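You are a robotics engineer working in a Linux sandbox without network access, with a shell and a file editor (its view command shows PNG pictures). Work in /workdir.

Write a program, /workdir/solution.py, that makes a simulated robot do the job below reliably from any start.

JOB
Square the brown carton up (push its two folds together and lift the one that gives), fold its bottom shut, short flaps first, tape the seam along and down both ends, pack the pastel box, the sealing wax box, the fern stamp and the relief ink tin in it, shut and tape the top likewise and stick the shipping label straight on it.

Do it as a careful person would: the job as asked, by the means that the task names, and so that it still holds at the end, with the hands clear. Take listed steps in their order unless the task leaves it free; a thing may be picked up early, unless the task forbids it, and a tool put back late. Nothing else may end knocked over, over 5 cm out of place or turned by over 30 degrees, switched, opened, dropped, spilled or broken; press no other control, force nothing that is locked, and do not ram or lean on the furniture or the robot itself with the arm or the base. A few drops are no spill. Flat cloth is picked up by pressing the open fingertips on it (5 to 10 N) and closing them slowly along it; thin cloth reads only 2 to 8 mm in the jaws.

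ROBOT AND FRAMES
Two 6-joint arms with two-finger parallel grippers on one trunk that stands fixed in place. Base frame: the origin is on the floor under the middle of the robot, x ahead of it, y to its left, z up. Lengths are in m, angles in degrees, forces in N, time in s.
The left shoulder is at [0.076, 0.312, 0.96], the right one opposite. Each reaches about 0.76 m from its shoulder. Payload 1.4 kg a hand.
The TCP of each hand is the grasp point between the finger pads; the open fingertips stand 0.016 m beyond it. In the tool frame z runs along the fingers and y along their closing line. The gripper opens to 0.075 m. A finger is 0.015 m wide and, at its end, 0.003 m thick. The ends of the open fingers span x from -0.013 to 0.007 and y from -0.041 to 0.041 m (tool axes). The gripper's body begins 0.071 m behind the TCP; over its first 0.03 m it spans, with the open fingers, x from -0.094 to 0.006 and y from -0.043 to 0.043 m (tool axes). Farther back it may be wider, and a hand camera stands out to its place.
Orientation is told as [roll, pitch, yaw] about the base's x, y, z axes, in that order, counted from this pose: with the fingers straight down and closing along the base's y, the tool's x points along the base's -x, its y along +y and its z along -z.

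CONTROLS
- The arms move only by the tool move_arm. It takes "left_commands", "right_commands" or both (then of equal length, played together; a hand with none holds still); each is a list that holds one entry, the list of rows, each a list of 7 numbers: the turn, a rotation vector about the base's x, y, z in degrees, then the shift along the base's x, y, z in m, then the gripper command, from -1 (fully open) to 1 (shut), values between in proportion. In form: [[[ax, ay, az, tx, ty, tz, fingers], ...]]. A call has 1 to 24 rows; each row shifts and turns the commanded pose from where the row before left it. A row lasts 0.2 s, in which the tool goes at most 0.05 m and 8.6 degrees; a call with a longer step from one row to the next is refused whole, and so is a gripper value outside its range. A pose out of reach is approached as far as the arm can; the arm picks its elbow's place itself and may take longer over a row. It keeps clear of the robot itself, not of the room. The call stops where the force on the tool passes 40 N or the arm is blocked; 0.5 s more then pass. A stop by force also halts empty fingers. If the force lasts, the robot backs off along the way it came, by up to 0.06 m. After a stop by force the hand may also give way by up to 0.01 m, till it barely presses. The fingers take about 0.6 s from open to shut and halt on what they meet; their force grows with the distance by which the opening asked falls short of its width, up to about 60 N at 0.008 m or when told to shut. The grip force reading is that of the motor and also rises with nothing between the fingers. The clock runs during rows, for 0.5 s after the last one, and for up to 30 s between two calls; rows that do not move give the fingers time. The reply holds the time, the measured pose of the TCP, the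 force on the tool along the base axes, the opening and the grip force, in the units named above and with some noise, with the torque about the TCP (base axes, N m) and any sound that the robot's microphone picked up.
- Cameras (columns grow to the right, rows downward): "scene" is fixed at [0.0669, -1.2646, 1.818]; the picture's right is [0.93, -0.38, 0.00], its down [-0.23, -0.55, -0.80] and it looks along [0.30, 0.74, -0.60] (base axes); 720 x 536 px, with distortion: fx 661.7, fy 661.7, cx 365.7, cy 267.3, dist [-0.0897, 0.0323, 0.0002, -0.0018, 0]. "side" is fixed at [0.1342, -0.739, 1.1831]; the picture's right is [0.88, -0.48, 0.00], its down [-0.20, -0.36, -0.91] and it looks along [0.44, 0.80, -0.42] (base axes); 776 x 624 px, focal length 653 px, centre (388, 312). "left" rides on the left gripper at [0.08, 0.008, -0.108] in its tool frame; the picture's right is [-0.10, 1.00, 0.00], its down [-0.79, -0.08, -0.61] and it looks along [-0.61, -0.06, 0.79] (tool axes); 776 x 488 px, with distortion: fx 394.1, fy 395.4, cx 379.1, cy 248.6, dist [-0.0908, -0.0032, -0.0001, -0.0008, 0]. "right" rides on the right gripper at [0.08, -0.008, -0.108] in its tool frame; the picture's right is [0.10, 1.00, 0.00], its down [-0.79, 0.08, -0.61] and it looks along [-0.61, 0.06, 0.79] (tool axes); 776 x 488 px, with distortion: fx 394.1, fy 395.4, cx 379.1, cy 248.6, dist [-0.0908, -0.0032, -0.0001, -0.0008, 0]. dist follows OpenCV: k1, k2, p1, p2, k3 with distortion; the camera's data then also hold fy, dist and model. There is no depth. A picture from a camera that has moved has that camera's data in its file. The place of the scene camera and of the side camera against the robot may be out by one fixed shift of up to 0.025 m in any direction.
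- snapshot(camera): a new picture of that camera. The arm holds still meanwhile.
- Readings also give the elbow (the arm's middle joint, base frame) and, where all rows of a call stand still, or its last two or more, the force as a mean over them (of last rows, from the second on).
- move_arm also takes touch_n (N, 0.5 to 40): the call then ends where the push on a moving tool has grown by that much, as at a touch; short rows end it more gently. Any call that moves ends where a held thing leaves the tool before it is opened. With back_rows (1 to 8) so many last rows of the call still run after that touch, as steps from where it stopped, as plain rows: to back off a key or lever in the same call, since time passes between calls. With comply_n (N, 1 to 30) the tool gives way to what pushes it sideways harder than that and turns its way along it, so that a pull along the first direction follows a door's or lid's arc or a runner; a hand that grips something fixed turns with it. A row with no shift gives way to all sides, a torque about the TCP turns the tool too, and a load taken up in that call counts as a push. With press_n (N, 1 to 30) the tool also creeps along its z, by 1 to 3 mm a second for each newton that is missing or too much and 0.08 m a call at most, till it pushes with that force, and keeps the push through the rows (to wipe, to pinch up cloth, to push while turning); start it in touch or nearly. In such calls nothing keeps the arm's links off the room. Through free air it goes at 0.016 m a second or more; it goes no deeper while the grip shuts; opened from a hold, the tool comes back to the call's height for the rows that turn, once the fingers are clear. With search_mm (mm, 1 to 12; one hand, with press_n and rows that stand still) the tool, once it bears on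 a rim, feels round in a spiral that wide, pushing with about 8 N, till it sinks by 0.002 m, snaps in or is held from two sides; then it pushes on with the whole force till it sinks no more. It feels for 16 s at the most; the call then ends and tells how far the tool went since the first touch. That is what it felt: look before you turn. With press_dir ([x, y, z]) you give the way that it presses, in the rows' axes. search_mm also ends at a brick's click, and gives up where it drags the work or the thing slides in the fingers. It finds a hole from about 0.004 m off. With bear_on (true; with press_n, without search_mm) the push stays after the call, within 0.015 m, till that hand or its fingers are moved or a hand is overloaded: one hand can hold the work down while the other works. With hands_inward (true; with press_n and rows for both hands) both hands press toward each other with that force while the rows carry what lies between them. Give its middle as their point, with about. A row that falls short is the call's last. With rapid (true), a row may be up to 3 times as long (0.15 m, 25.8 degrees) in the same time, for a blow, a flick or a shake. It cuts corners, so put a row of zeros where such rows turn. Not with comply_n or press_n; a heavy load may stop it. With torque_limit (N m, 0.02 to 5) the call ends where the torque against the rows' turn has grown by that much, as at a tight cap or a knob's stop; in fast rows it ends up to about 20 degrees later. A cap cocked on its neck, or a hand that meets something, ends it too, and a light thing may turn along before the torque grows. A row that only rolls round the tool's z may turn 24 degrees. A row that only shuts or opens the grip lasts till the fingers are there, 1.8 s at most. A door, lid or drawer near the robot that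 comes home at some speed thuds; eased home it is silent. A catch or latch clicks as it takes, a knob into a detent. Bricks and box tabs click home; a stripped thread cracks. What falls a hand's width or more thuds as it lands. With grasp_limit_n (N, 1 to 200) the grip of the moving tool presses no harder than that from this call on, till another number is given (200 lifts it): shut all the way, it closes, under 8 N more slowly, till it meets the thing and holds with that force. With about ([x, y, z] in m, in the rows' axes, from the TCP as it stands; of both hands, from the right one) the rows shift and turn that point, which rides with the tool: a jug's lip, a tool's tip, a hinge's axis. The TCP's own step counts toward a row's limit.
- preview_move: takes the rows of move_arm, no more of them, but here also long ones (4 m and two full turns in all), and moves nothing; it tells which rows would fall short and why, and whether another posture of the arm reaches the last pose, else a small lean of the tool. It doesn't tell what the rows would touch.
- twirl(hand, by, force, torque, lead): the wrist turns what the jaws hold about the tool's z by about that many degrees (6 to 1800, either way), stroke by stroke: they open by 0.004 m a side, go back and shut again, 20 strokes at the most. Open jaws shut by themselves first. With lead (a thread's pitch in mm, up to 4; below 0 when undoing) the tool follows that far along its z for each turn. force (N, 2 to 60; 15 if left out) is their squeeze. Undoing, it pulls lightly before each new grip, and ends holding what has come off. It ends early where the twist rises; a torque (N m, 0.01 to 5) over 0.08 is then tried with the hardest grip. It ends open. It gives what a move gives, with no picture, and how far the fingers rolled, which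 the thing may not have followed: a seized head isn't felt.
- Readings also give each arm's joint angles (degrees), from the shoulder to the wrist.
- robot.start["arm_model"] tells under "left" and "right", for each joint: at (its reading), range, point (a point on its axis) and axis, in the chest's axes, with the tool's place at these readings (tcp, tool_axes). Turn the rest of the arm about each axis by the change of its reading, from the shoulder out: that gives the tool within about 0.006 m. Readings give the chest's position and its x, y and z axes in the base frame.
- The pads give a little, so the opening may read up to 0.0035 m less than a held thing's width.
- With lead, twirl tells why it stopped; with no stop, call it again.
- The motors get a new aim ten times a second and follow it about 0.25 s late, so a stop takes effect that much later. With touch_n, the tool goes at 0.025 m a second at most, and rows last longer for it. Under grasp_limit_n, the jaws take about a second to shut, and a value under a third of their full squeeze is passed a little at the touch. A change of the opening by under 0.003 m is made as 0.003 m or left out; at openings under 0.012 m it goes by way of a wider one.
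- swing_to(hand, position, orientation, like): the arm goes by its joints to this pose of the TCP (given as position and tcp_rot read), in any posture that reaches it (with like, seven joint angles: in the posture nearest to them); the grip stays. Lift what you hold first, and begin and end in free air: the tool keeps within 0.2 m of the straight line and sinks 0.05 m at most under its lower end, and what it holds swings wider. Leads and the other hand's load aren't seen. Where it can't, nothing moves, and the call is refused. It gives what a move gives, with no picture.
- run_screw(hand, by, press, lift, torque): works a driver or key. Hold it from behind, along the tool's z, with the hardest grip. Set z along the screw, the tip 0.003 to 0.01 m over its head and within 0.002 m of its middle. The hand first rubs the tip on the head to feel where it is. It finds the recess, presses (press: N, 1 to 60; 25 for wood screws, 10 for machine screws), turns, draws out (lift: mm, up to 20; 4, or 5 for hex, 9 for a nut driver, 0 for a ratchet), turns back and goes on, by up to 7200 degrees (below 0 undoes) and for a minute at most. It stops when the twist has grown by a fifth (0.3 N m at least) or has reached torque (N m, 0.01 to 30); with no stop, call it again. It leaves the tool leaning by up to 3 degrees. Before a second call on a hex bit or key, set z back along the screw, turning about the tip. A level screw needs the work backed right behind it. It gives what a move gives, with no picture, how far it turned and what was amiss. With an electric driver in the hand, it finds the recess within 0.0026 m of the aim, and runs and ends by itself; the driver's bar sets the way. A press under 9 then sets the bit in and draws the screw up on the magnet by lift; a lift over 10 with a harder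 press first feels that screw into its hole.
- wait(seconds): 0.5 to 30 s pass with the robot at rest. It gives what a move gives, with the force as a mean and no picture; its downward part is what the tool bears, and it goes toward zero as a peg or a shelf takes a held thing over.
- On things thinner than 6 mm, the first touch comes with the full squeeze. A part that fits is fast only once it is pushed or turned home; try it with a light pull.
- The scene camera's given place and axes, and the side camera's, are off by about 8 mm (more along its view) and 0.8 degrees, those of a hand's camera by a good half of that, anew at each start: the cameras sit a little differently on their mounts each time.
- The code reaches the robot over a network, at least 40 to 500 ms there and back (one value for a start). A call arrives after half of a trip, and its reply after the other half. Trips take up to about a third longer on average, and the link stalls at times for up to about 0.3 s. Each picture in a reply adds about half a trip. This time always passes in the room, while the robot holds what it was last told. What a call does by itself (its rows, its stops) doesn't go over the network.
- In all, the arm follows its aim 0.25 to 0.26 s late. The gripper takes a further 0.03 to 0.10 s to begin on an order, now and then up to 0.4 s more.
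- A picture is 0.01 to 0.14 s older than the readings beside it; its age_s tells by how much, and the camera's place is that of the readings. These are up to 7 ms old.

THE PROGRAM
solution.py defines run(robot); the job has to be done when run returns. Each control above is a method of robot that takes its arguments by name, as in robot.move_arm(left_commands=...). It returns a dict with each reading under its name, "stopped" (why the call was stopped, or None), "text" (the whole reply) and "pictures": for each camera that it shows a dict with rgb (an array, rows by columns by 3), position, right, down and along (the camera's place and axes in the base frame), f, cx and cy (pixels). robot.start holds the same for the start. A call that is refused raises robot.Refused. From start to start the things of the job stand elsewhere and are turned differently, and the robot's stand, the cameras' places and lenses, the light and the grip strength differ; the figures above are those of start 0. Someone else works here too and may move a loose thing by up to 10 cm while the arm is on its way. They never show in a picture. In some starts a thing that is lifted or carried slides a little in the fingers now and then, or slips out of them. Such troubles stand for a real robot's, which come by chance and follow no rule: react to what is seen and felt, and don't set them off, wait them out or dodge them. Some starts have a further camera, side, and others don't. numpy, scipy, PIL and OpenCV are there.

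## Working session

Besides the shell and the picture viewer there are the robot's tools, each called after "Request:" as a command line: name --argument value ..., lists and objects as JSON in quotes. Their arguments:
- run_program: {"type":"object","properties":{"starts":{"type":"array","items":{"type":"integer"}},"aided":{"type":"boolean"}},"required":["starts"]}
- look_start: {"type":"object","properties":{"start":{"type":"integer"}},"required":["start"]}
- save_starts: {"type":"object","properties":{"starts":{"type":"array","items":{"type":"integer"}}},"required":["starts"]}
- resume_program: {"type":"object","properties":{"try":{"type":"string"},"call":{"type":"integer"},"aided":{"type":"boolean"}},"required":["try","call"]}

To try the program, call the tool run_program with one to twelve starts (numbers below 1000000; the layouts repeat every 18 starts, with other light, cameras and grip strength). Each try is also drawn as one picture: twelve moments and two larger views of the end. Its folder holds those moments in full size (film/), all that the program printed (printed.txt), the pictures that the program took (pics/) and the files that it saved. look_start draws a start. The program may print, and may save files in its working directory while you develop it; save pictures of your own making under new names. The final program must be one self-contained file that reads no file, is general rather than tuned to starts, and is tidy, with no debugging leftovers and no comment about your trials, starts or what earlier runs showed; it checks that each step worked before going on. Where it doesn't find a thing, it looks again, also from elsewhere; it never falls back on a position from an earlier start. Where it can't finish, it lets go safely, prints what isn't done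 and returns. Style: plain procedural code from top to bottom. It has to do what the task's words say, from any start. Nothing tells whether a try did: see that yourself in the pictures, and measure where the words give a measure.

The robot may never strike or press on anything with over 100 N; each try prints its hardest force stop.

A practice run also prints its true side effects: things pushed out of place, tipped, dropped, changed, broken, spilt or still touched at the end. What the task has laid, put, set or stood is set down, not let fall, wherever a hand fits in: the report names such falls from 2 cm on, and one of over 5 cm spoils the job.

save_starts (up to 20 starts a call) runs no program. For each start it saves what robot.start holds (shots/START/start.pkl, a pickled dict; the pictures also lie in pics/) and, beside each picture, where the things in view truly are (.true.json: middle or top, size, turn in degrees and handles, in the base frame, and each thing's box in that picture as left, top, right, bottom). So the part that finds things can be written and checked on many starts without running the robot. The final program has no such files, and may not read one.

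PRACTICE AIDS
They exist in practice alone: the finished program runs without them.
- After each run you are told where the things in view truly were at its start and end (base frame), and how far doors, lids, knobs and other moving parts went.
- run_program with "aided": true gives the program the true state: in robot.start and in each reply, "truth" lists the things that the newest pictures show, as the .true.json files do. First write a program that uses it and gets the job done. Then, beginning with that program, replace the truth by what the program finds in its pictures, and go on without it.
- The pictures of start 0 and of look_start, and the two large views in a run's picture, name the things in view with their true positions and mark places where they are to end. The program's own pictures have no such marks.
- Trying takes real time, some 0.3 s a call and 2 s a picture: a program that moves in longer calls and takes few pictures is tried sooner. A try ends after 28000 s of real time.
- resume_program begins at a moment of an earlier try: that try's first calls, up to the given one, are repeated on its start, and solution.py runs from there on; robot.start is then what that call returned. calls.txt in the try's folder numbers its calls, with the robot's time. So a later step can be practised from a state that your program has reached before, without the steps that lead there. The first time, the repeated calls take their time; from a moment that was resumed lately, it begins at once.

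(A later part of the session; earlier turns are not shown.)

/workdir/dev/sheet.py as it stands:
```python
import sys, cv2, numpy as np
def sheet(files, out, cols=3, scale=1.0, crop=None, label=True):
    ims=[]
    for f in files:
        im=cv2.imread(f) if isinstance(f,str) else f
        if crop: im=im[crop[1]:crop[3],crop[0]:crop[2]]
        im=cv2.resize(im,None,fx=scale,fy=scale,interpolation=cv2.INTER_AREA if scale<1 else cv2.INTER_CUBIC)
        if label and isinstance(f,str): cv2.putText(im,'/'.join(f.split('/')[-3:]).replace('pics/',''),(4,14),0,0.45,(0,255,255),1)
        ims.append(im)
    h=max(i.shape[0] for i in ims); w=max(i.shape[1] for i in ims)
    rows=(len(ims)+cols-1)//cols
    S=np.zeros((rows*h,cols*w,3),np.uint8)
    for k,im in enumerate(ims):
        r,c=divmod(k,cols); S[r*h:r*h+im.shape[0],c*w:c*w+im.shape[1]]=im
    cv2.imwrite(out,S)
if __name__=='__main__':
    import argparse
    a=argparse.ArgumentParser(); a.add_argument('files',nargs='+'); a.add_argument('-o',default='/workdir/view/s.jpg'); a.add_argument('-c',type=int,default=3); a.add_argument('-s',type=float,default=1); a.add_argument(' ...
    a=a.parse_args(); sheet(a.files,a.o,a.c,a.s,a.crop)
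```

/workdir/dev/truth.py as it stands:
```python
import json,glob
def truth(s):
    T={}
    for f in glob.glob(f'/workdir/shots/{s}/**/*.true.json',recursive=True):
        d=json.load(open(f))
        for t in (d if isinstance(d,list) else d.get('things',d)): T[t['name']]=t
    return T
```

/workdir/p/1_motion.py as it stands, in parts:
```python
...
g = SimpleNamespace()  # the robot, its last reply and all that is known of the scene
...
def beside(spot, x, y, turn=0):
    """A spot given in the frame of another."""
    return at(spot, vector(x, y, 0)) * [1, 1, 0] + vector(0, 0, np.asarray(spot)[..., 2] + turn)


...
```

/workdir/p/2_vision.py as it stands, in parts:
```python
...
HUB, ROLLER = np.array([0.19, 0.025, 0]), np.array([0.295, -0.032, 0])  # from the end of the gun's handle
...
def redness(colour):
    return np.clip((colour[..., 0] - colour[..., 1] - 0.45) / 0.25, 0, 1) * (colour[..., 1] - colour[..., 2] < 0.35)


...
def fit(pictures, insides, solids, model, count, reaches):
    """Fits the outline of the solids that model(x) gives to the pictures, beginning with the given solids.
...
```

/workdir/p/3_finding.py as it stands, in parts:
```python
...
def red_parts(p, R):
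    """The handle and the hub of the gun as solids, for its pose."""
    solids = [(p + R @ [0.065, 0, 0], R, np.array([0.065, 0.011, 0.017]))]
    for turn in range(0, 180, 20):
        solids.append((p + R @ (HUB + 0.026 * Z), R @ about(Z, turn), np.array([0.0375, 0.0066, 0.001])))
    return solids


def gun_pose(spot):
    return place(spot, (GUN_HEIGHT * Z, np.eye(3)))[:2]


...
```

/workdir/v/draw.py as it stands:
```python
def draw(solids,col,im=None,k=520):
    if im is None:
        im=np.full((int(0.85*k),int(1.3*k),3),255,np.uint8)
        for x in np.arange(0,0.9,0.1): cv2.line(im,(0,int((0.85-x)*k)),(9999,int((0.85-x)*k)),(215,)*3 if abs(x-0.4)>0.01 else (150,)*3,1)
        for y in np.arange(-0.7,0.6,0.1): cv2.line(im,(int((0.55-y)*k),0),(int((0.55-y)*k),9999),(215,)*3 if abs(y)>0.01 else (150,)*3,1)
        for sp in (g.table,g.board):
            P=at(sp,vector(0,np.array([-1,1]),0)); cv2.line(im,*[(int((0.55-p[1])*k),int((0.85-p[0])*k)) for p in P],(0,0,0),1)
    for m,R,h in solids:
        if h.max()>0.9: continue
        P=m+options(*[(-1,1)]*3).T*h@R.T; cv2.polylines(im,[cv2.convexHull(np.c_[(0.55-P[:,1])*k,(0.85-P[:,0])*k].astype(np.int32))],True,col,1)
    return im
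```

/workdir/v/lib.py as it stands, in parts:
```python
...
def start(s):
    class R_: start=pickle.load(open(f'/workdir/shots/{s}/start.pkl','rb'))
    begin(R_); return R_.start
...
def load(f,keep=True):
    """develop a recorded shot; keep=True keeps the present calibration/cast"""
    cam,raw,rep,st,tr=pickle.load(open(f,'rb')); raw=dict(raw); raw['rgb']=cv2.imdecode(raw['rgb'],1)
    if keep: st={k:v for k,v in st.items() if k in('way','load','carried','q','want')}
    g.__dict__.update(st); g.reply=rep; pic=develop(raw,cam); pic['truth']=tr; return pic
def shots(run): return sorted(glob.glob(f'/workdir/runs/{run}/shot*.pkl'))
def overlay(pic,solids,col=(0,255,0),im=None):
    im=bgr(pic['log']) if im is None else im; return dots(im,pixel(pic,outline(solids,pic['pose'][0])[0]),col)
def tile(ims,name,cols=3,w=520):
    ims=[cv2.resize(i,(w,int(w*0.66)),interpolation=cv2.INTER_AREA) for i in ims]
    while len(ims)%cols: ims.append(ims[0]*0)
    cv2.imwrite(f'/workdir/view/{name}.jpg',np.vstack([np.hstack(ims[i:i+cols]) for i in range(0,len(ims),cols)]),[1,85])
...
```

```bash
cd /workdir && cat dev/m2.py | head -90; ls runs | tail -80 | tr '\n' ' '
```

```text
def arc(B,u,th,r=0.14): return B+r*cosd(th)*u+(0.0035+r*sind(th))*Z
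def square():
    A,B,u,v=carton()
    RR=axes(-Z*cosd(30)-u*sind(30)+0.1*v,y=-u)
    RL=axes(-Z*cosd(20)+v*sind(20)+0.15*u,y=v)
    E=A+0.105*u-0.121*v
    pl=tip(E-0.015*v,RL); pr=tip(B+0.16*u-0.09*v,RR)
    go(left=[(pl+0.14*Z,RL),(pl+0.025*Z,RL)],right=[(pr+0.14*Z,RR),(pr+0.025*Z,RR)],grip={'left':1,'right':1})
    go(left=(pl-0.002*Z,RL),right=(pr-0.003*Z,RR),step=0.006)
    dl=meas('left')[0][2]-pl[2]; dr=meas('right')[0][2]-pr[2]; pl=pl+dl*Z; log(dl,dr)
    go(left=(pl+0.006*Z,RL),right=(pr+(dr+0.02)*Z,RR)); settle('left')
    for d in (0.006,0.012,0.018,0.025):
        go(left=(pl+0.006*Z+d*v,RL),step=0.003); settle('left')
    go(left=(pl-0.002*Z+0.027*v,RL),step=0.002); angles(); log('height',meas('left')[0][2]-pl[2])
    pl=meas('left')[0]
    go(left=(pl-0.006*Z,RL,-10*Z),n=5)
    A,B,u,v=carton(); B=B-0.104*v+dr*Z
    go(right=(tip(B+0.15*u+0.002*Z,RR),RR),step=0.006); settle('right')
    go(right=(tip(B+0.13*u+0.001*Z,RR),RR),step=0.004)
    go(right=(tip(B+0.13*u+0.001*Z,RR),RR,-3*u),n=4)
    E=pl+0.016*RL[:,2]; R1=RL; R2=RR
    def C(th):
        R=rv(-u*np.clip(th-60,0,40)*0.4)@R2; return tip(arc(B,u,th,0.135)-np.interp(th,(120,150),(0.008,-0.002))*Z,R),R
    for ths in ((6,),(14,24),(40,60,80),(95,110,125)):
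        RL=rv(u*min(16,ths[0]*0.7))@R1; pl=tip(E,RL)
        go(right=[(*C(th),-(3 if th<30 else 1)*u) for th in ths],left=[(pl-0.006*Z,RL,-10*Z)]*len(ths),step=0.008); angles()
    go(left=[(pl+0.005*Z-0.005*v,RL),(pl+0.04*Z-0.07*v-0.05*u,RL)],step=0.02); angles()
    for th in (140,152):
        go(right=(*C(th),-2*Z),step=0.008); angles()
    go(right=[C(th) for th in (135,120,105,90,75)],step=0.015); angles()
    go(right=(g.want['right'][0]+0.04*Z,g.want['right'][1]),step=0.02); angles()
def box():
    o,R,th=state(); return o+R@[0.07*cosd(th),0,0.07*sind(th)],R,th
def both(f): return dict(left=f(1),right=f(-1))
def standup(c1,psi1):
    o,R,th=state(); c=box()[0]; u=unit(R[:,0]*[1,1,0]); psi0=np.degrees(np.arctan2(u[0],-u[1]))
    def at(k,lift=0,back=0):
        u=rv(Z*(psi0+(psi1-psi0)*min(1,1.5*k)))@-Y; R=rv(-u*90*k)@np.c_[u,np.cross(Z,u),Z]
        m=c+(c1-c)*k; m[2]=0.72+0.122*sind(90*k)+0.0735*cosd(90*k)+lift
        slack=s0*max(0,1-k*4)-s1*max(0,k*4-3); Rt=rv(-X*slack)@axes(Y*cosd(a)+X*sind(a),y=Z)
        return m+R@(np.array([0.07*cosd(th)+x,-0.122+0.016,0.0718])-back*(Y+0.7*X)),R@Rt
    C=[]
    for a in (20,30,40,50,60,68):
      for x in (-0.04,-0.02,0.0):
        for s0 in (0,6,12,18):
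          for s1 in (0,6,12):
            C.append((min(8,*[margin(ik('left',*p)) for p in (at(0,0,0.055),at(0),at(0.5,0.012),at(0.75,0.012),at(1,0.012),at(1,0,0.05))])-0.2*(s0+s1)-abs(a-40)*0.02,a,x,s0,s1))
    log(max(C)); _,a,x,s0,s1=max(C)
    go(right=(np.array([0.34,-0.34,0.98]),rpy([0,-20,0])),grip={'right':1},joint=True)
    go(left=at(0,0,0.055),grip={'left':-0.3},joint=True); settle('left',tol=0.003)
    go(left=at(0),step=0.015); angles()
    go(grip={'left':1},n=4); angles()
    if g.r['left_grip_width']<0.0003: log('empty?')
    for ks in ((0.1,0.2,0.33),(0.5,0.66),(0.8,0.9,1)):
        go(left=[at(k,0.012) for k in ks],step=0.025,turn=6); angles()
    go(left=at(1,-0.002),step=0.005); angles()
    go(grip={'left':-0.3},n=4); angles()
    go(left=at(1,0,0.05)); angles()
def upright():
    c,R,th=box(); up=R[:,1]*np.sign(R[2,1]); a=unit(-R[:,0]*[1,1,0]); a=a*np.sign(a[1])
    return c,a,np.cross(a,Z),th
def fit(h,f,cands,obst,w=0,need=0.012):
    """f(*cand) -> list of poses; best candidate by reach and clearance"""
    H=hull(w); H=H[H[:,2]<-0.015]; out=[]
    for c in cands:
        ps=f(*c); m=min(margin(ik(h,*p[:2])) for p in ps)
        if m<0: out.append((m-100,m,0,c)); continue
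        cl=min(sdf(p[0]+H@p[1].T,*b).min() for p,B in zip(ps,obst if isinstance(obst[0],list) else [obst]*len(ps)) for b in B)
        out.append((min(m,10)+min(cl,need)*1000+0.01*m+10*cl,m,cl,c))
    o=max(out); log('  fit',h,f'{o[1]:.0f} {o[2]*1000:.0f}',o[3]); return o[3]
def leaning(az,lean,roll):
    """tool pointing toward azimuth az, lean from the vertical; roll 0: camera underneath"""
    return rv(Z*az)@rv(-Y*lean)@R0@rv(-Z*roll)
import itertools
from scipy.spatial import cKDTree
def fold(kind,angs,M,end='b',shorts=80,far='right',dry=None):
    c,a,f,th=upright() if dry is None else dry; Rc=np.c_[-a,-Z if end=='b' else Z,f if end=='b' else -f]; o=c-0.07*Rc[:,2]; P={}
    w=0.045 if kind=='short' else 0; DENSE=hull(w,True)-[0,0,0.016]; psi=np.degrees(np.arctan2(f[1],f[0]))
    out={1:a,-1:-a} if kind=='short' else {1:-f,-1:f} if far=='right' else {1:f,-1:-f}
    half,hc=(0.1068,0.0467) if kind=='short' else (0.0718,0.0507); rad=0.053
    def push(s,ang,gap=0,up=0,F=0):
        r=Z*cosd(ang)-out[s]*sind(ang); n=out[s]*cosd(ang)+Z*sind(ang); az,l0,l1,roll=P[s]; R=leaning(az+psi,np.interp(ang,(45,140),(l0,l1)),roll)
        d=DENSE@R.T; off=0.00175-(d[(d@r<0.0712-rad)&(d@r>-rad)]@n).min()
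        return tip(c+hc*Z+half*out[s]+rad*r+(off+gap)*n+up*Z,R),R,-F*n
    top=max(angs); probe=(0,45,90,top)
    for s,h in ((1,'left'),(-1,'right')):
        def F(*k):
            P[s]=k; return [push(s,0,0.02,0.02)]+[push(s,an) for an in probe]
        def B(an):
            fl=dict(l=an,r=an) if kind=='short' else dict(l=shorts,r=shorts,f=an,b=an)
006_start10 006_start12 006_start28 006_start46 007_start10 007_start28 007_start46 008_start23 008_start5 009_start23 009_start5 010_start0 011_start0 011_start18 011_start36 012_start0 013_start0 014_start0 014_start2 014_start7 015_start0 016_start0 017_start0 018_start0 019_start0 020_start0 021_start0 022_start0 023_start0 024_start0 025_start0 026_start0 027_start0 028_start0 029_start0 030_start0 031_start0 032_start0 033_start0 034_start0 035_start0 036_start0 037_start0 038_start0 039_start0 040_start0 041_start0 042_start0 043_start0 044_start0 045_start0 046_start0 047_start0 048_start0 049_start0 050_start0 051_start0 052_start0 053_start0 054_start0 055_start0 056_start0 057_start0 058_start0 059_start0 060_start0 061_start0 062_start0 063_start0 064_start0 066_start18 066_start26 066_start27 066_start31 067_start12 067_start17 067_start2 067_start8 068_start0 069_start0 
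```

```bash
cd /workdir && ls runs/069_start0 runs/069_start0/pics | tr '\n' ' '; cat dev/pics dev/crop; sed -n 1,200p runs/069_start0/calls.txt | cut -c1-110 | sed -n 95,140p
```

```text
runs/069_start0: calls.txt film film.png log.txt mark01.pkl mark02.pkl mark03.pkl mark04.pkl mark05.pkl mark06.pkl pics printed.txt shot000.pkl shot001.pkl shot002.pkl shot003.pkl shot004.pkl shot005.pkl shot006.pkl shot007.pkl shot008.pkl shot009.pkl shot010.pkl shot011.pkl shot012.pkl shot013.pkl shot014.pkl shot015.pkl shot016.pkl shot017.pkl shot018.pkl shot019.pkl shot020.pkl shot021.pkl shot022.pkl shot023.pkl shot024.pkl shot025.pkl shot026.pkl shot027.pkl shot028.pkl shot029.pkl shot030.pkl shot031.pkl shot032.pkl shot033.pkl shot034.pkl shot035.pkl shot036.pkl shot037.pkl shot038.pkl shot039.pkl shot040.pkl solution.py  runs/069_start0/pics: 000_left.json 000_left.png 000_right.json 000_right.png 000_scene.json 000_scene.png 000_side.json 000_side.png 004_scene.json 004_scene.png 007_right.json 007_right.png 009_right.json 009_right.png 012_right.json 012_right.png 016_right.json 016_right.png 019_right.json 019_right.png 021_right.json 021_right.png 024_right.json 024_right.png 030_right.json 030_right.png 034_left.json 034_left.png 036_left.json 036_left.png 039_left.json 039_left.png 041_left.json 041_left.png 049_left.json 049_left.png 051_left.json 051_left.png 054_left.json 054_left.png 057_left.json 057_left.png 061_left.json 061_left.png 063_left.json 063_left.png 066_scene.json 066_scene.png 069_left.json 069_left.png 081_left.json 081_left.png 095_right.json 095_right.png 096_right.json 096_right.png 098_right.json 098_right.png 102_right.json 102_right.png 103_scene.json 103_scene.png 112_right.json 112_right.png 124_right.json 124_right.png 128_left.json 128_left.png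 129_right.json 129_right.png 130_scene.json 130_scene.png 149_left.json 149_left.png 150_right.json 150_right.png 151_scene.json 151_scene.png 171_left.json 171_left.png 172_right.json 172_right.png 173_scene.json 173_scene.png 192_left.json 192_left.png 193_right.json 193_right.png 194_scene.json 194_scene.png #!/bin/bash
# dev/pics [run] [scale] [cols]: contact sheet of the program's pictures (without the start ones)
r=${1:-$(ls -d /workdir/runs/* | tail -1)}
python3 /workdir/dev/sheet.py $(ls $r/pics/*.png | grep -v /000_ | tail -${4:-16}) -c ${3:-4} -s ${2:-0.55} -o /workdir/view/b.jpg
#!/usr/bin/env python3
# dev/crop camera x0 y0 x1 y1 scale [cols] [run]: crops of the latest run's pictures of that camera
import sys,glob,cv2,numpy as np
cam=sys.argv[1]; x0,y0,x1,y1=map(int,sys.argv[2:6]); s=float(sys.argv[6]); cols=int(sys.argv[7]) if len(sys.argv)>7 else 4
r=sys.argv[8] if len(sys.argv)>8 else sorted(glob.glob('/workdir/runs/*'))[-1]
F=[f for f in sorted(glob.glob(f'{r}/pics/*_{cam}.png')) if '/000_' not in f]; I=[]
for f in F:
    a=cv2.resize(cv2.imread(f)[y0:y1,x0:x1],None,fx=s,fy=s,interpolation=cv2.INTER_CUBIC); cv2.putText(a,f.split('/')[-1][:3],(3,14),0,0.5,(0,255,255),1); I.append(a)
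cols=min(cols,len(I)); I+=[I[0]*0]*(-len(I)%cols)
cv2.imwrite('/workdir/view/b.jpg',np.vstack([np.hstack(I[i:i+cols]) for i in range(0,len(I),cols)]))
95 259.7 s move_arm
96 261.3 s move_arm
97 263.3 s move_arm
98 265.1 s move_arm
99 265.6 s snapshot
100 278.4 s move_arm
101 281.7 s move_arm
102 282.2 s snapshot
103 283.0 s snapshot
104 283.9 s snapshot
105 287.5 s move_arm
106 288.7 s move_arm
107 290.0 s move_arm
108 291.2 s move_arm
109 292.8 s move_arm
110 294.4 s move_arm
111 295.6 s move_arm
112 296.9 s move_arm
113 298.5 s move_arm
114 299.7 s move_arm
115 301.1 s move_arm
116 302.5 s move_arm
117 304.1 s move_arm
118 305.3 s move_arm
119 306.5 s move_arm
120 308.6 s move_arm
121 310.7 s move_arm
122 311.2 s snapshot
123 312.0 s snapshot
124 312.8 s snapshot
125 316.6 s move_arm
126 319.7 s move_arm
127 321.1 s move_arm
128 323.4 s move_arm
129 328.0 s move_arm
130 332.1 s move_arm
131 333.8 s move_arm
132 334.9 s swing_to
133 336.4 s move_arm
134 337.9 s move_arm
135 339.2 s move_arm
136 340.4 s swing_to
137 341.8 s move_arm
138 343.2 s move_arm
139 345.3 s move_arm
140 354.9 s move_arm
```

```bash
cd /workdir && python3 dev/sheet.py runs/069_start0/pics/149_left.png runs/069_start0/pics/150_right.png runs/069_start0/pics/151_scene.png runs/069_start0/pics/129_right.png -c 2 -s 1.0 -o view/b.jpg; grep -n "t2[0-9]\.\|t1[0-9]\.\|t3[0-9]\." runs/016_start0/log.txt | head -50 | cut -c1-200; head -70 runs/016_start0/printed.txt | cut -c1-200
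```

```text
(no output)
```

View /workdir/view/b.jpg

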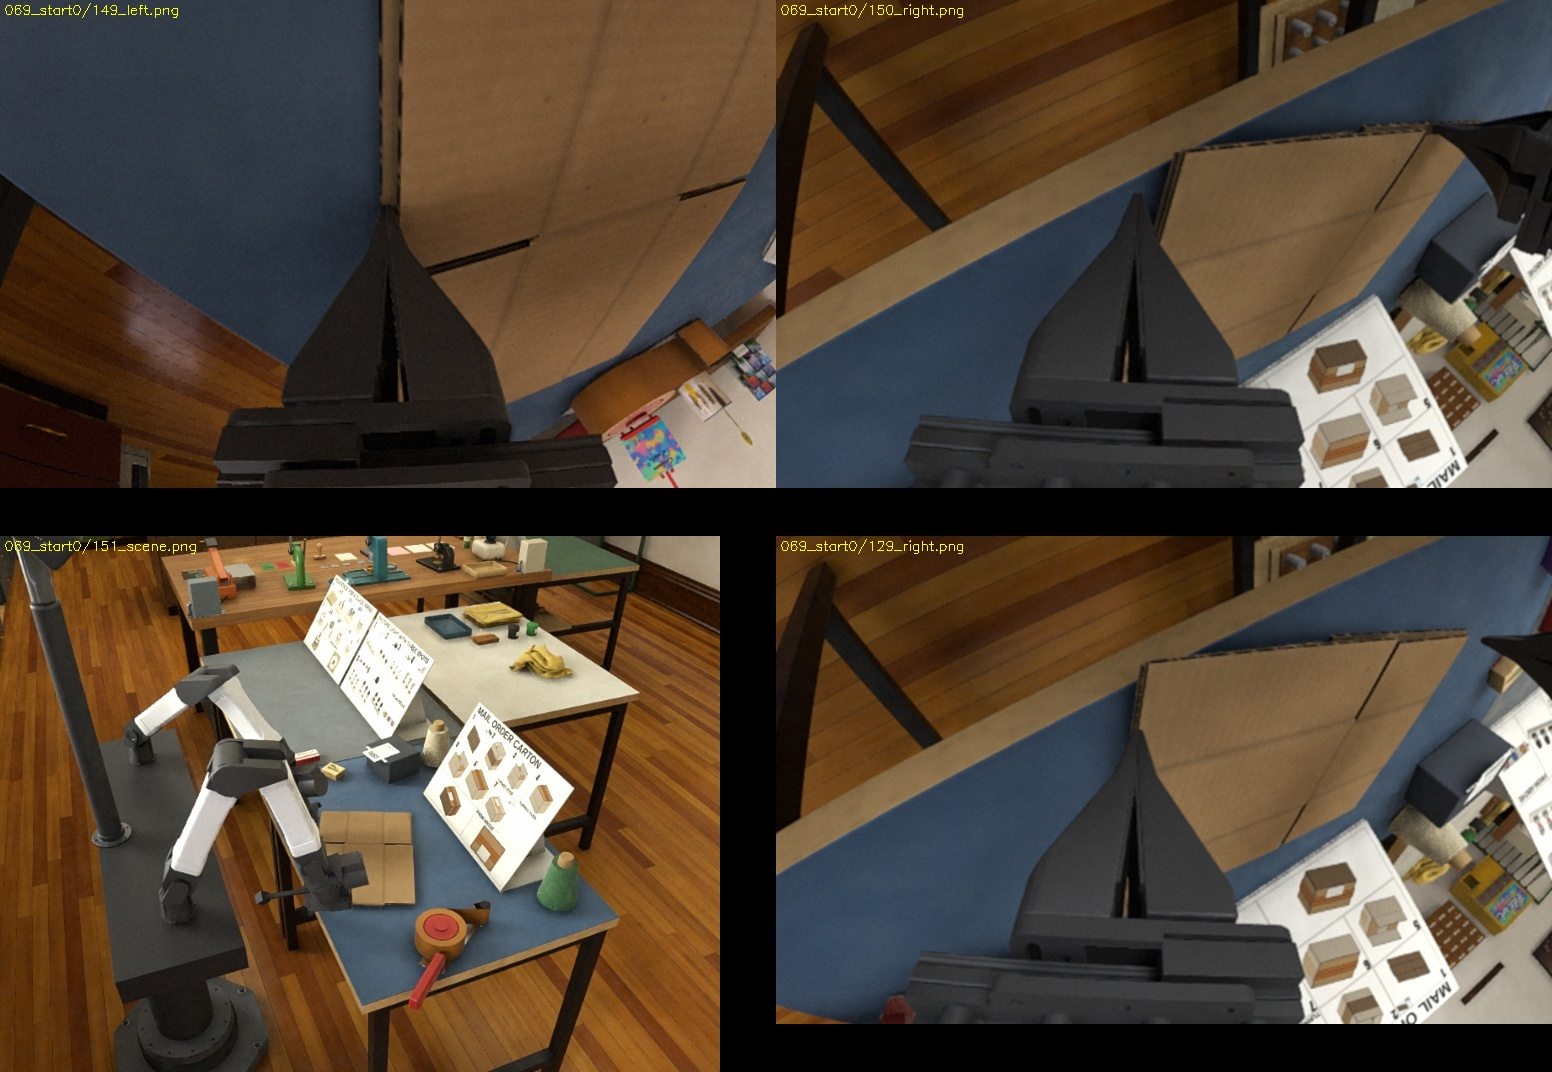

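```bash
cd /workdir && cat v/lib.py; cat v/lay.py; cat v/t7.py
```

```text
import sys,pickle,glob,json,time,os
sys.path.insert(0,'/workdir/dev')
from truth import truth
from sheet import sheet
for f in sorted(glob.glob('/workdir/p/[1-8]*.py')): exec(compile(open(f).read(),f,'exec'))
np.set_printoptions(precision=3,suppress=True,linewidth=170)
def start(s):
    class R_: start=pickle.load(open(f'/workdir/shots/{s}/start.pkl','rb'))
    begin(R_); return R_.start
def bgr(L): return np.clip(np.exp(L)-10,0,255).astype(np.uint8)[...,::-1].copy()
def dots(im,uv,col,r=1):
    for p in np.reshape(uv,(-1,2)): cv2.circle(im,tuple(int(round(x*8)) for x in np.clip(p,-999,3000)),int(8*r),col,-1,cv2.LINE_AA,3)
    return im
def load(f,keep=True):
    """develop a recorded shot; keep=True keeps the present calibration/cast"""
    cam,raw,rep,st,tr=pickle.load(open(f,'rb')); raw=dict(raw); raw['rgb']=cv2.imdecode(raw['rgb'],1)
    if keep: st={k:v for k,v in st.items() if k in('way','load','carried','q','want')}
    g.__dict__.update(st); g.reply=rep; pic=develop(raw,cam); pic['truth']=tr; return pic
def shots(run): return sorted(glob.glob(f'/workdir/runs/{run}/shot*.pkl'))
def overlay(pic,solids,col=(0,255,0),im=None):
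    im=bgr(pic['log']) if im is None else im; return dots(im,pixel(pic,outline(solids,pic['pose'][0])[0]),col)
def tile(ims,name,cols=3,w=520):
    ims=[cv2.resize(i,(w,int(w*0.66)),interpolation=cv2.INTER_AREA) for i in ims]
    while len(ims)%cols: ims.append(ims[0]*0)
    cv2.imwrite(f'/workdir/view/{name}.jpg',np.vstack([np.hstack(ims[i:i+cols]) for i in range(0,len(ims),cols)]),[1,85])
def run_data(run):
    start(0); g.arm,g.scene_error,g.carton,g.cast,g.table=pickle.load(open(f'/workdir/runs/{run}/cal.pkl','rb')); pics=[load(f) for f in shots(run)]
    tr={}
    for p in pics[::-1]: tr.update(p['truth'])
    return pics,tr
exec(open('/workdir/v/lib.py').read())
D=SimpleNamespace(); log=lambda *a:None
def layout(s):
    """world as in the truth; table, board and gun from the (uncalibrated) scene picture"""
    st=start(s); f=f'/tmp/lay{s}.pkl'; t=truth(s)
    if not os.path.exists(f):
        pics=[develop(st['pictures']['scene'],'scene')]; g.table=find_table(pics)
        if s==15: g.table=np.array([0.21,-0.57,0])
        fl=find_flat_carton(pics); g.carton={'spot':fl}
        c=t['brown carton']; sp=np.r_[(np.array(c['centre'])+0.07*about(Z,c['yaw'])[:,0])[:2],c['yaw']+90]; off=(sp-fl)*[1,1,0]
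        pics[0]['hand']='x'; g.board=find_board(pics); gun=find_gun(pics,facing(0.24,-0.28)+10*Z,(0.26,0.22))
        if gun is None: print('no gun',s)
        if s in (13,17): gun=np.array([0.015,-0.27,-30])-off+(s==13)*np.array([-0.05,-0.06,0])
        pickle.dump((g.table+off,g.board+off,sp,None if gun is None else gun+off,off),open(f,'wb'))
    g.table,g.board,sp,g.gun,off=pickle.load(open(f,'rb')); g.home=g.gun
    g.carton={"spot":sp,"lying":True,"square":2,"foot":0,"flaps":np.zeros(4)}
    sp=lambda n:np.r_[t[n]['centre'][:2],t[n]['yaw']+90*(t[n]['size'][1]>t[n]['size'][0])]
    g.goods={n:sp(n) for n in GOODS}; g.feeder=sp('shipping label'); g.feeder[2]=wrap(g.feeder[2],180); return off
exec(open('/workdir/v/lay.py').read()); exec(open('/workdir/v/draw.py').read())
ims=[]
def tr(n,f):
    try: D.plan=9; sp=f(); print(f'{n}({sp[0]:.2f},{sp[1]:.2f},{sp[2]:.0f}) {D.plan:.0f}',end='  '); return sp
    except Trouble as e: print(f'{n} NONE {D.plan:.0f}',end='  ')
for s in map(int,sys.argv[1:]):
    layout(s); im=draw(surroundings(),(150,150,250)); draw(carton_solids(),(170,170,170),im); g.goods={}; t=time.time(); print(s,end=' ')
    sp=tr('gun',gun_stand); g.gun=sp; draw(surroundings(),(0,0,200),im)
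    sp=tr('flat',flat_spot)
    if sp is not None:
        draw(carton_solids(spot=sp),(0,150,0),im); g.carton.update(LYING,spot=beside(sp,0,SHORT)); tr('lie',lambda:lying_spot(lying_stations,g.carton['spot']))
    for foot in (0,90):
        tr('short',lambda:standing_spot((0.44,-0.06,0),foot,folding_moments('short',foot))); sp=tr('tape',lambda:taping_spot(foot))
        if sp is not None:
            draw(carton_solids(spot=sp,**STANDING),(200,0,0),im)
            if foot==0: g.carton.update(STANDING,spot=sp); tr('top',lambda:lying_spot(toppling_stations,(0.48,-0.17,-10),**{**LYING,'foot':90}))
    print(round(time.time()-t)); cv2.putText(im,str(s),(5,30),0,1,(0,0,0),2); cv2.imwrite(f'/tmp/plan{s}.png',im)
```

```bash
cd /workdir && cat > v/t8.py <<'E'
exec(open('/workdir/v/lib.py').read()); log=print; D=SimpleNamespace()
start(0); S=shots('069_start0'); ims=[]
for n in (23,27,28):
    pic=load(S[n],False); print(pic['camera'], g.gun, g.stand if hasattr(g,'stand') else None, pic['truth']['red tape gun'])
    sp=g.gun
    im=overlay(pic,red_parts(*gun_pose(sp)),(255,255,0))
    def moved(x): return beside(beside(sp, *HUB[:2]) + x * [0.004, 0.004, 3], *-HUB[:2])
    x,a,b=fit([pic],[redness(pic['log'])],red_parts(*gun_pose(sp)),lambda x:red_parts(*gun_pose(moved(x))),3,(14,8,4)); print(x,a,b,moved(x))
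    ims.append(overlay(pic,red_parts(*gun_pose(moved(x))),(0,255,0),im))
tile(ims,'b',2,776)
E
python3 v/t8.py
```

```text
right [ 0.433 -0.442  7.215] None {'name': 'red tape gun', 'centre': [0.587, -0.409, 0.749], 'size': [0.307, 0.125, 0.058], 'yaw': 7.0, 'tilt': 0, 'foot_top_z': [0.72, 0.778], 'handles': [[0.496, -0.437, 0.749]]}
[-0.505 -0.156  0.233] [38] [12] [ 0.432 -0.445  7.913]
right [ 0.433 -0.442  7.101] None {'name': 'red tape gun', 'centre': [0.587, -0.409, 0.749], 'size': [0.307, 0.125, 0.058], 'yaw': 7.0, 'tilt': 0, 'foot_top_z': [0.72, 0.778], 'handles': [[0.496, -0.437, 0.749]]}
[-1.306 -0.276  0.151] [38] [21] [ 0.429 -0.445  7.553]
right [ 0.431 -0.606 40.   ] [ 0.429 -0.445  7.553] {'name': 'red tape gun', 'centre': [0.547, -0.491, 0.749], 'size': [0.307, 0.125, 0.058], 'yaw': 39.0, 'tilt': 0, 'foot_top_z': [0.72, 0.778], 'handles': [[0.486, -0.564, 0.749]]}
[-0.417 -0.356  0.031] [39] [19] [ 0.429 -0.608 40.093]
```

View /workdir/view/b.jpg

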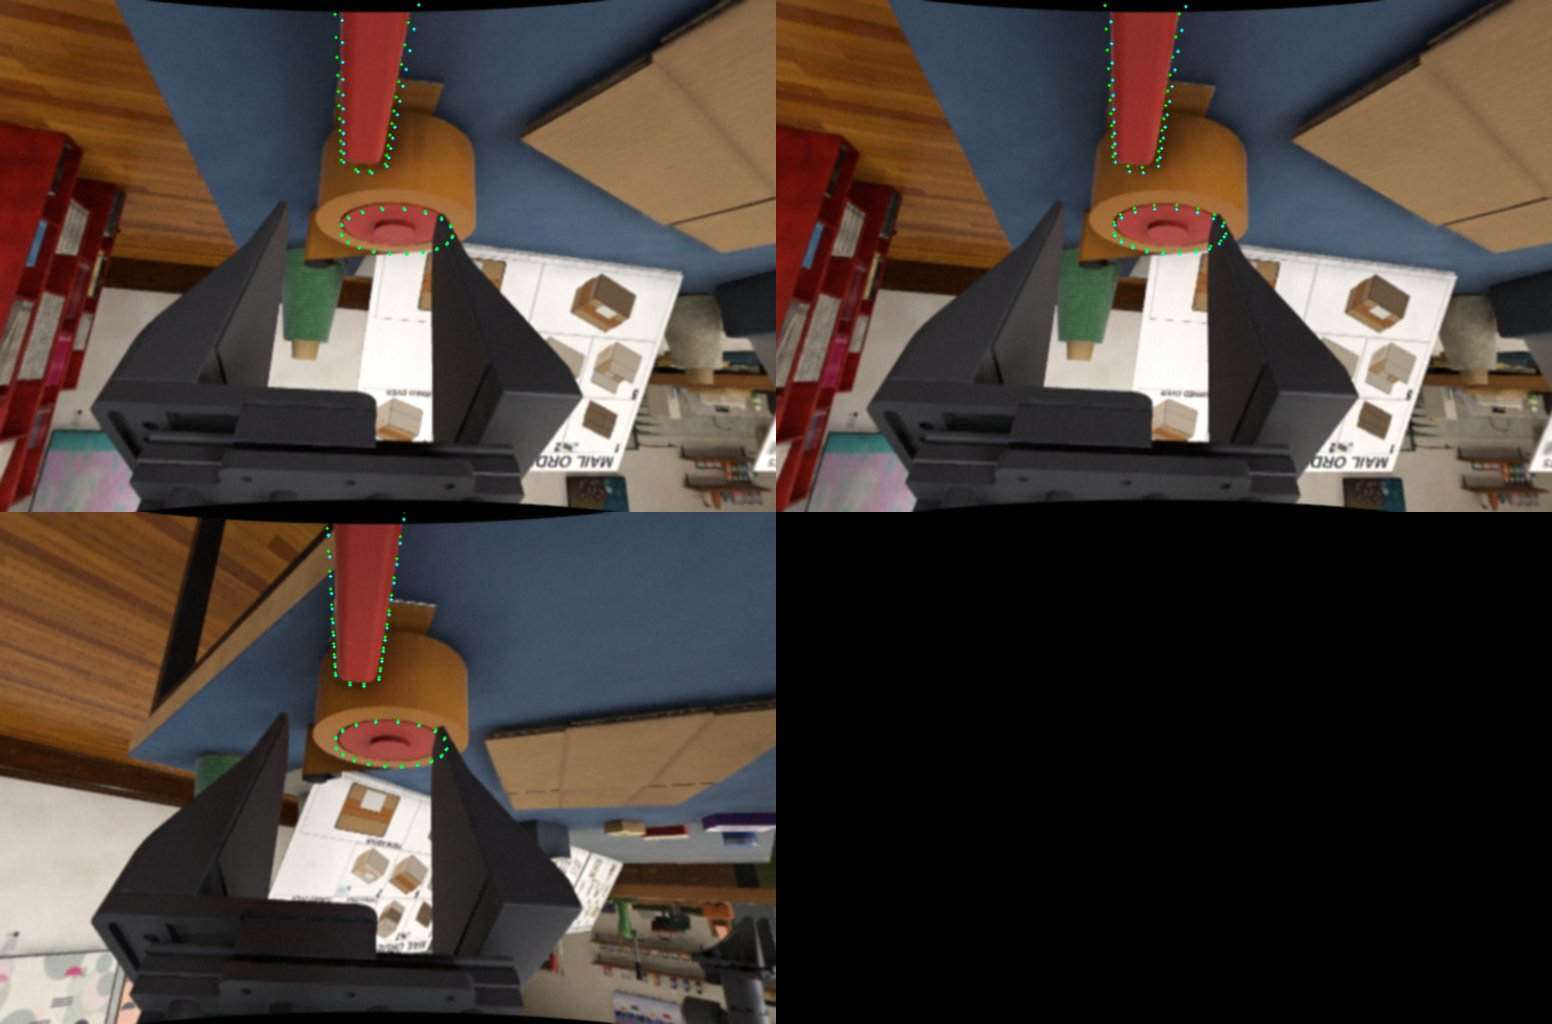

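```bash
cd /workdir && ls x v; for f in x/*.py; do if grep -q preview $f; then echo "--- $f"; cat $f; fi; done; head -c 1500 runs/068_start0/log.txt
```

```text
v:
core.py
draw.py
ident.py
lay.py
lib.py
mock.py
model.py
t0.py
t1.py
t2.py
t3.py
t4.py
t5.py
t6.py
t7.py
t8.py
t9.py

x:
a.py
all.py
c1.py
c2.py
pv.py
--- x/pv.py
def run(robot):
    begin(robot); park('left','right'); rng=np.random.default_rng(1); out=[]
    for a in g.arm.values(): a['give']=np.zeros(3)
    for h in SIDE:
        N=40000; p=rng.uniform((0.17,-0.45,0.72),(0.42,0.45,0.92),(N,3)); R=leaning(*rng.uniform((-90,0,-120),(90,75,120),(N,3)).T)
        c=clearance(h,(p,R),[],None,(),0); ok=np.flatnonzero((ease(h,(p,R))>4)&(c>-0.05)&(c<0.01))[:200]
        for i in ok:
            p0,R0=g.command[h]; mid=(p[i]+[0.06,0,0.1],R[i]); rows=[[*rotvec(R[i]@R0.T),*(mid[0]-p0),1],[0,0,0,-0.06,0,-0.1,1]]
            try: t=robot.preview_move(**{h+'_commands':[[list(map(float,r)) for r in rows]]})['text']
            except Exception as e: t='EXC '+str(e)
            out.append((h,p[i],R[i],c[i],t))
    pickle.dump(out,open('pv.pkl','wb'))
t2.3 L 290,300,990 e0,0,0/1 F0,0,1 m19  | c515,-129,726 psi-21 th2 
t7.2 R 136,-519,990 e-3,-2,0/1 F1,0,0 m19 
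```

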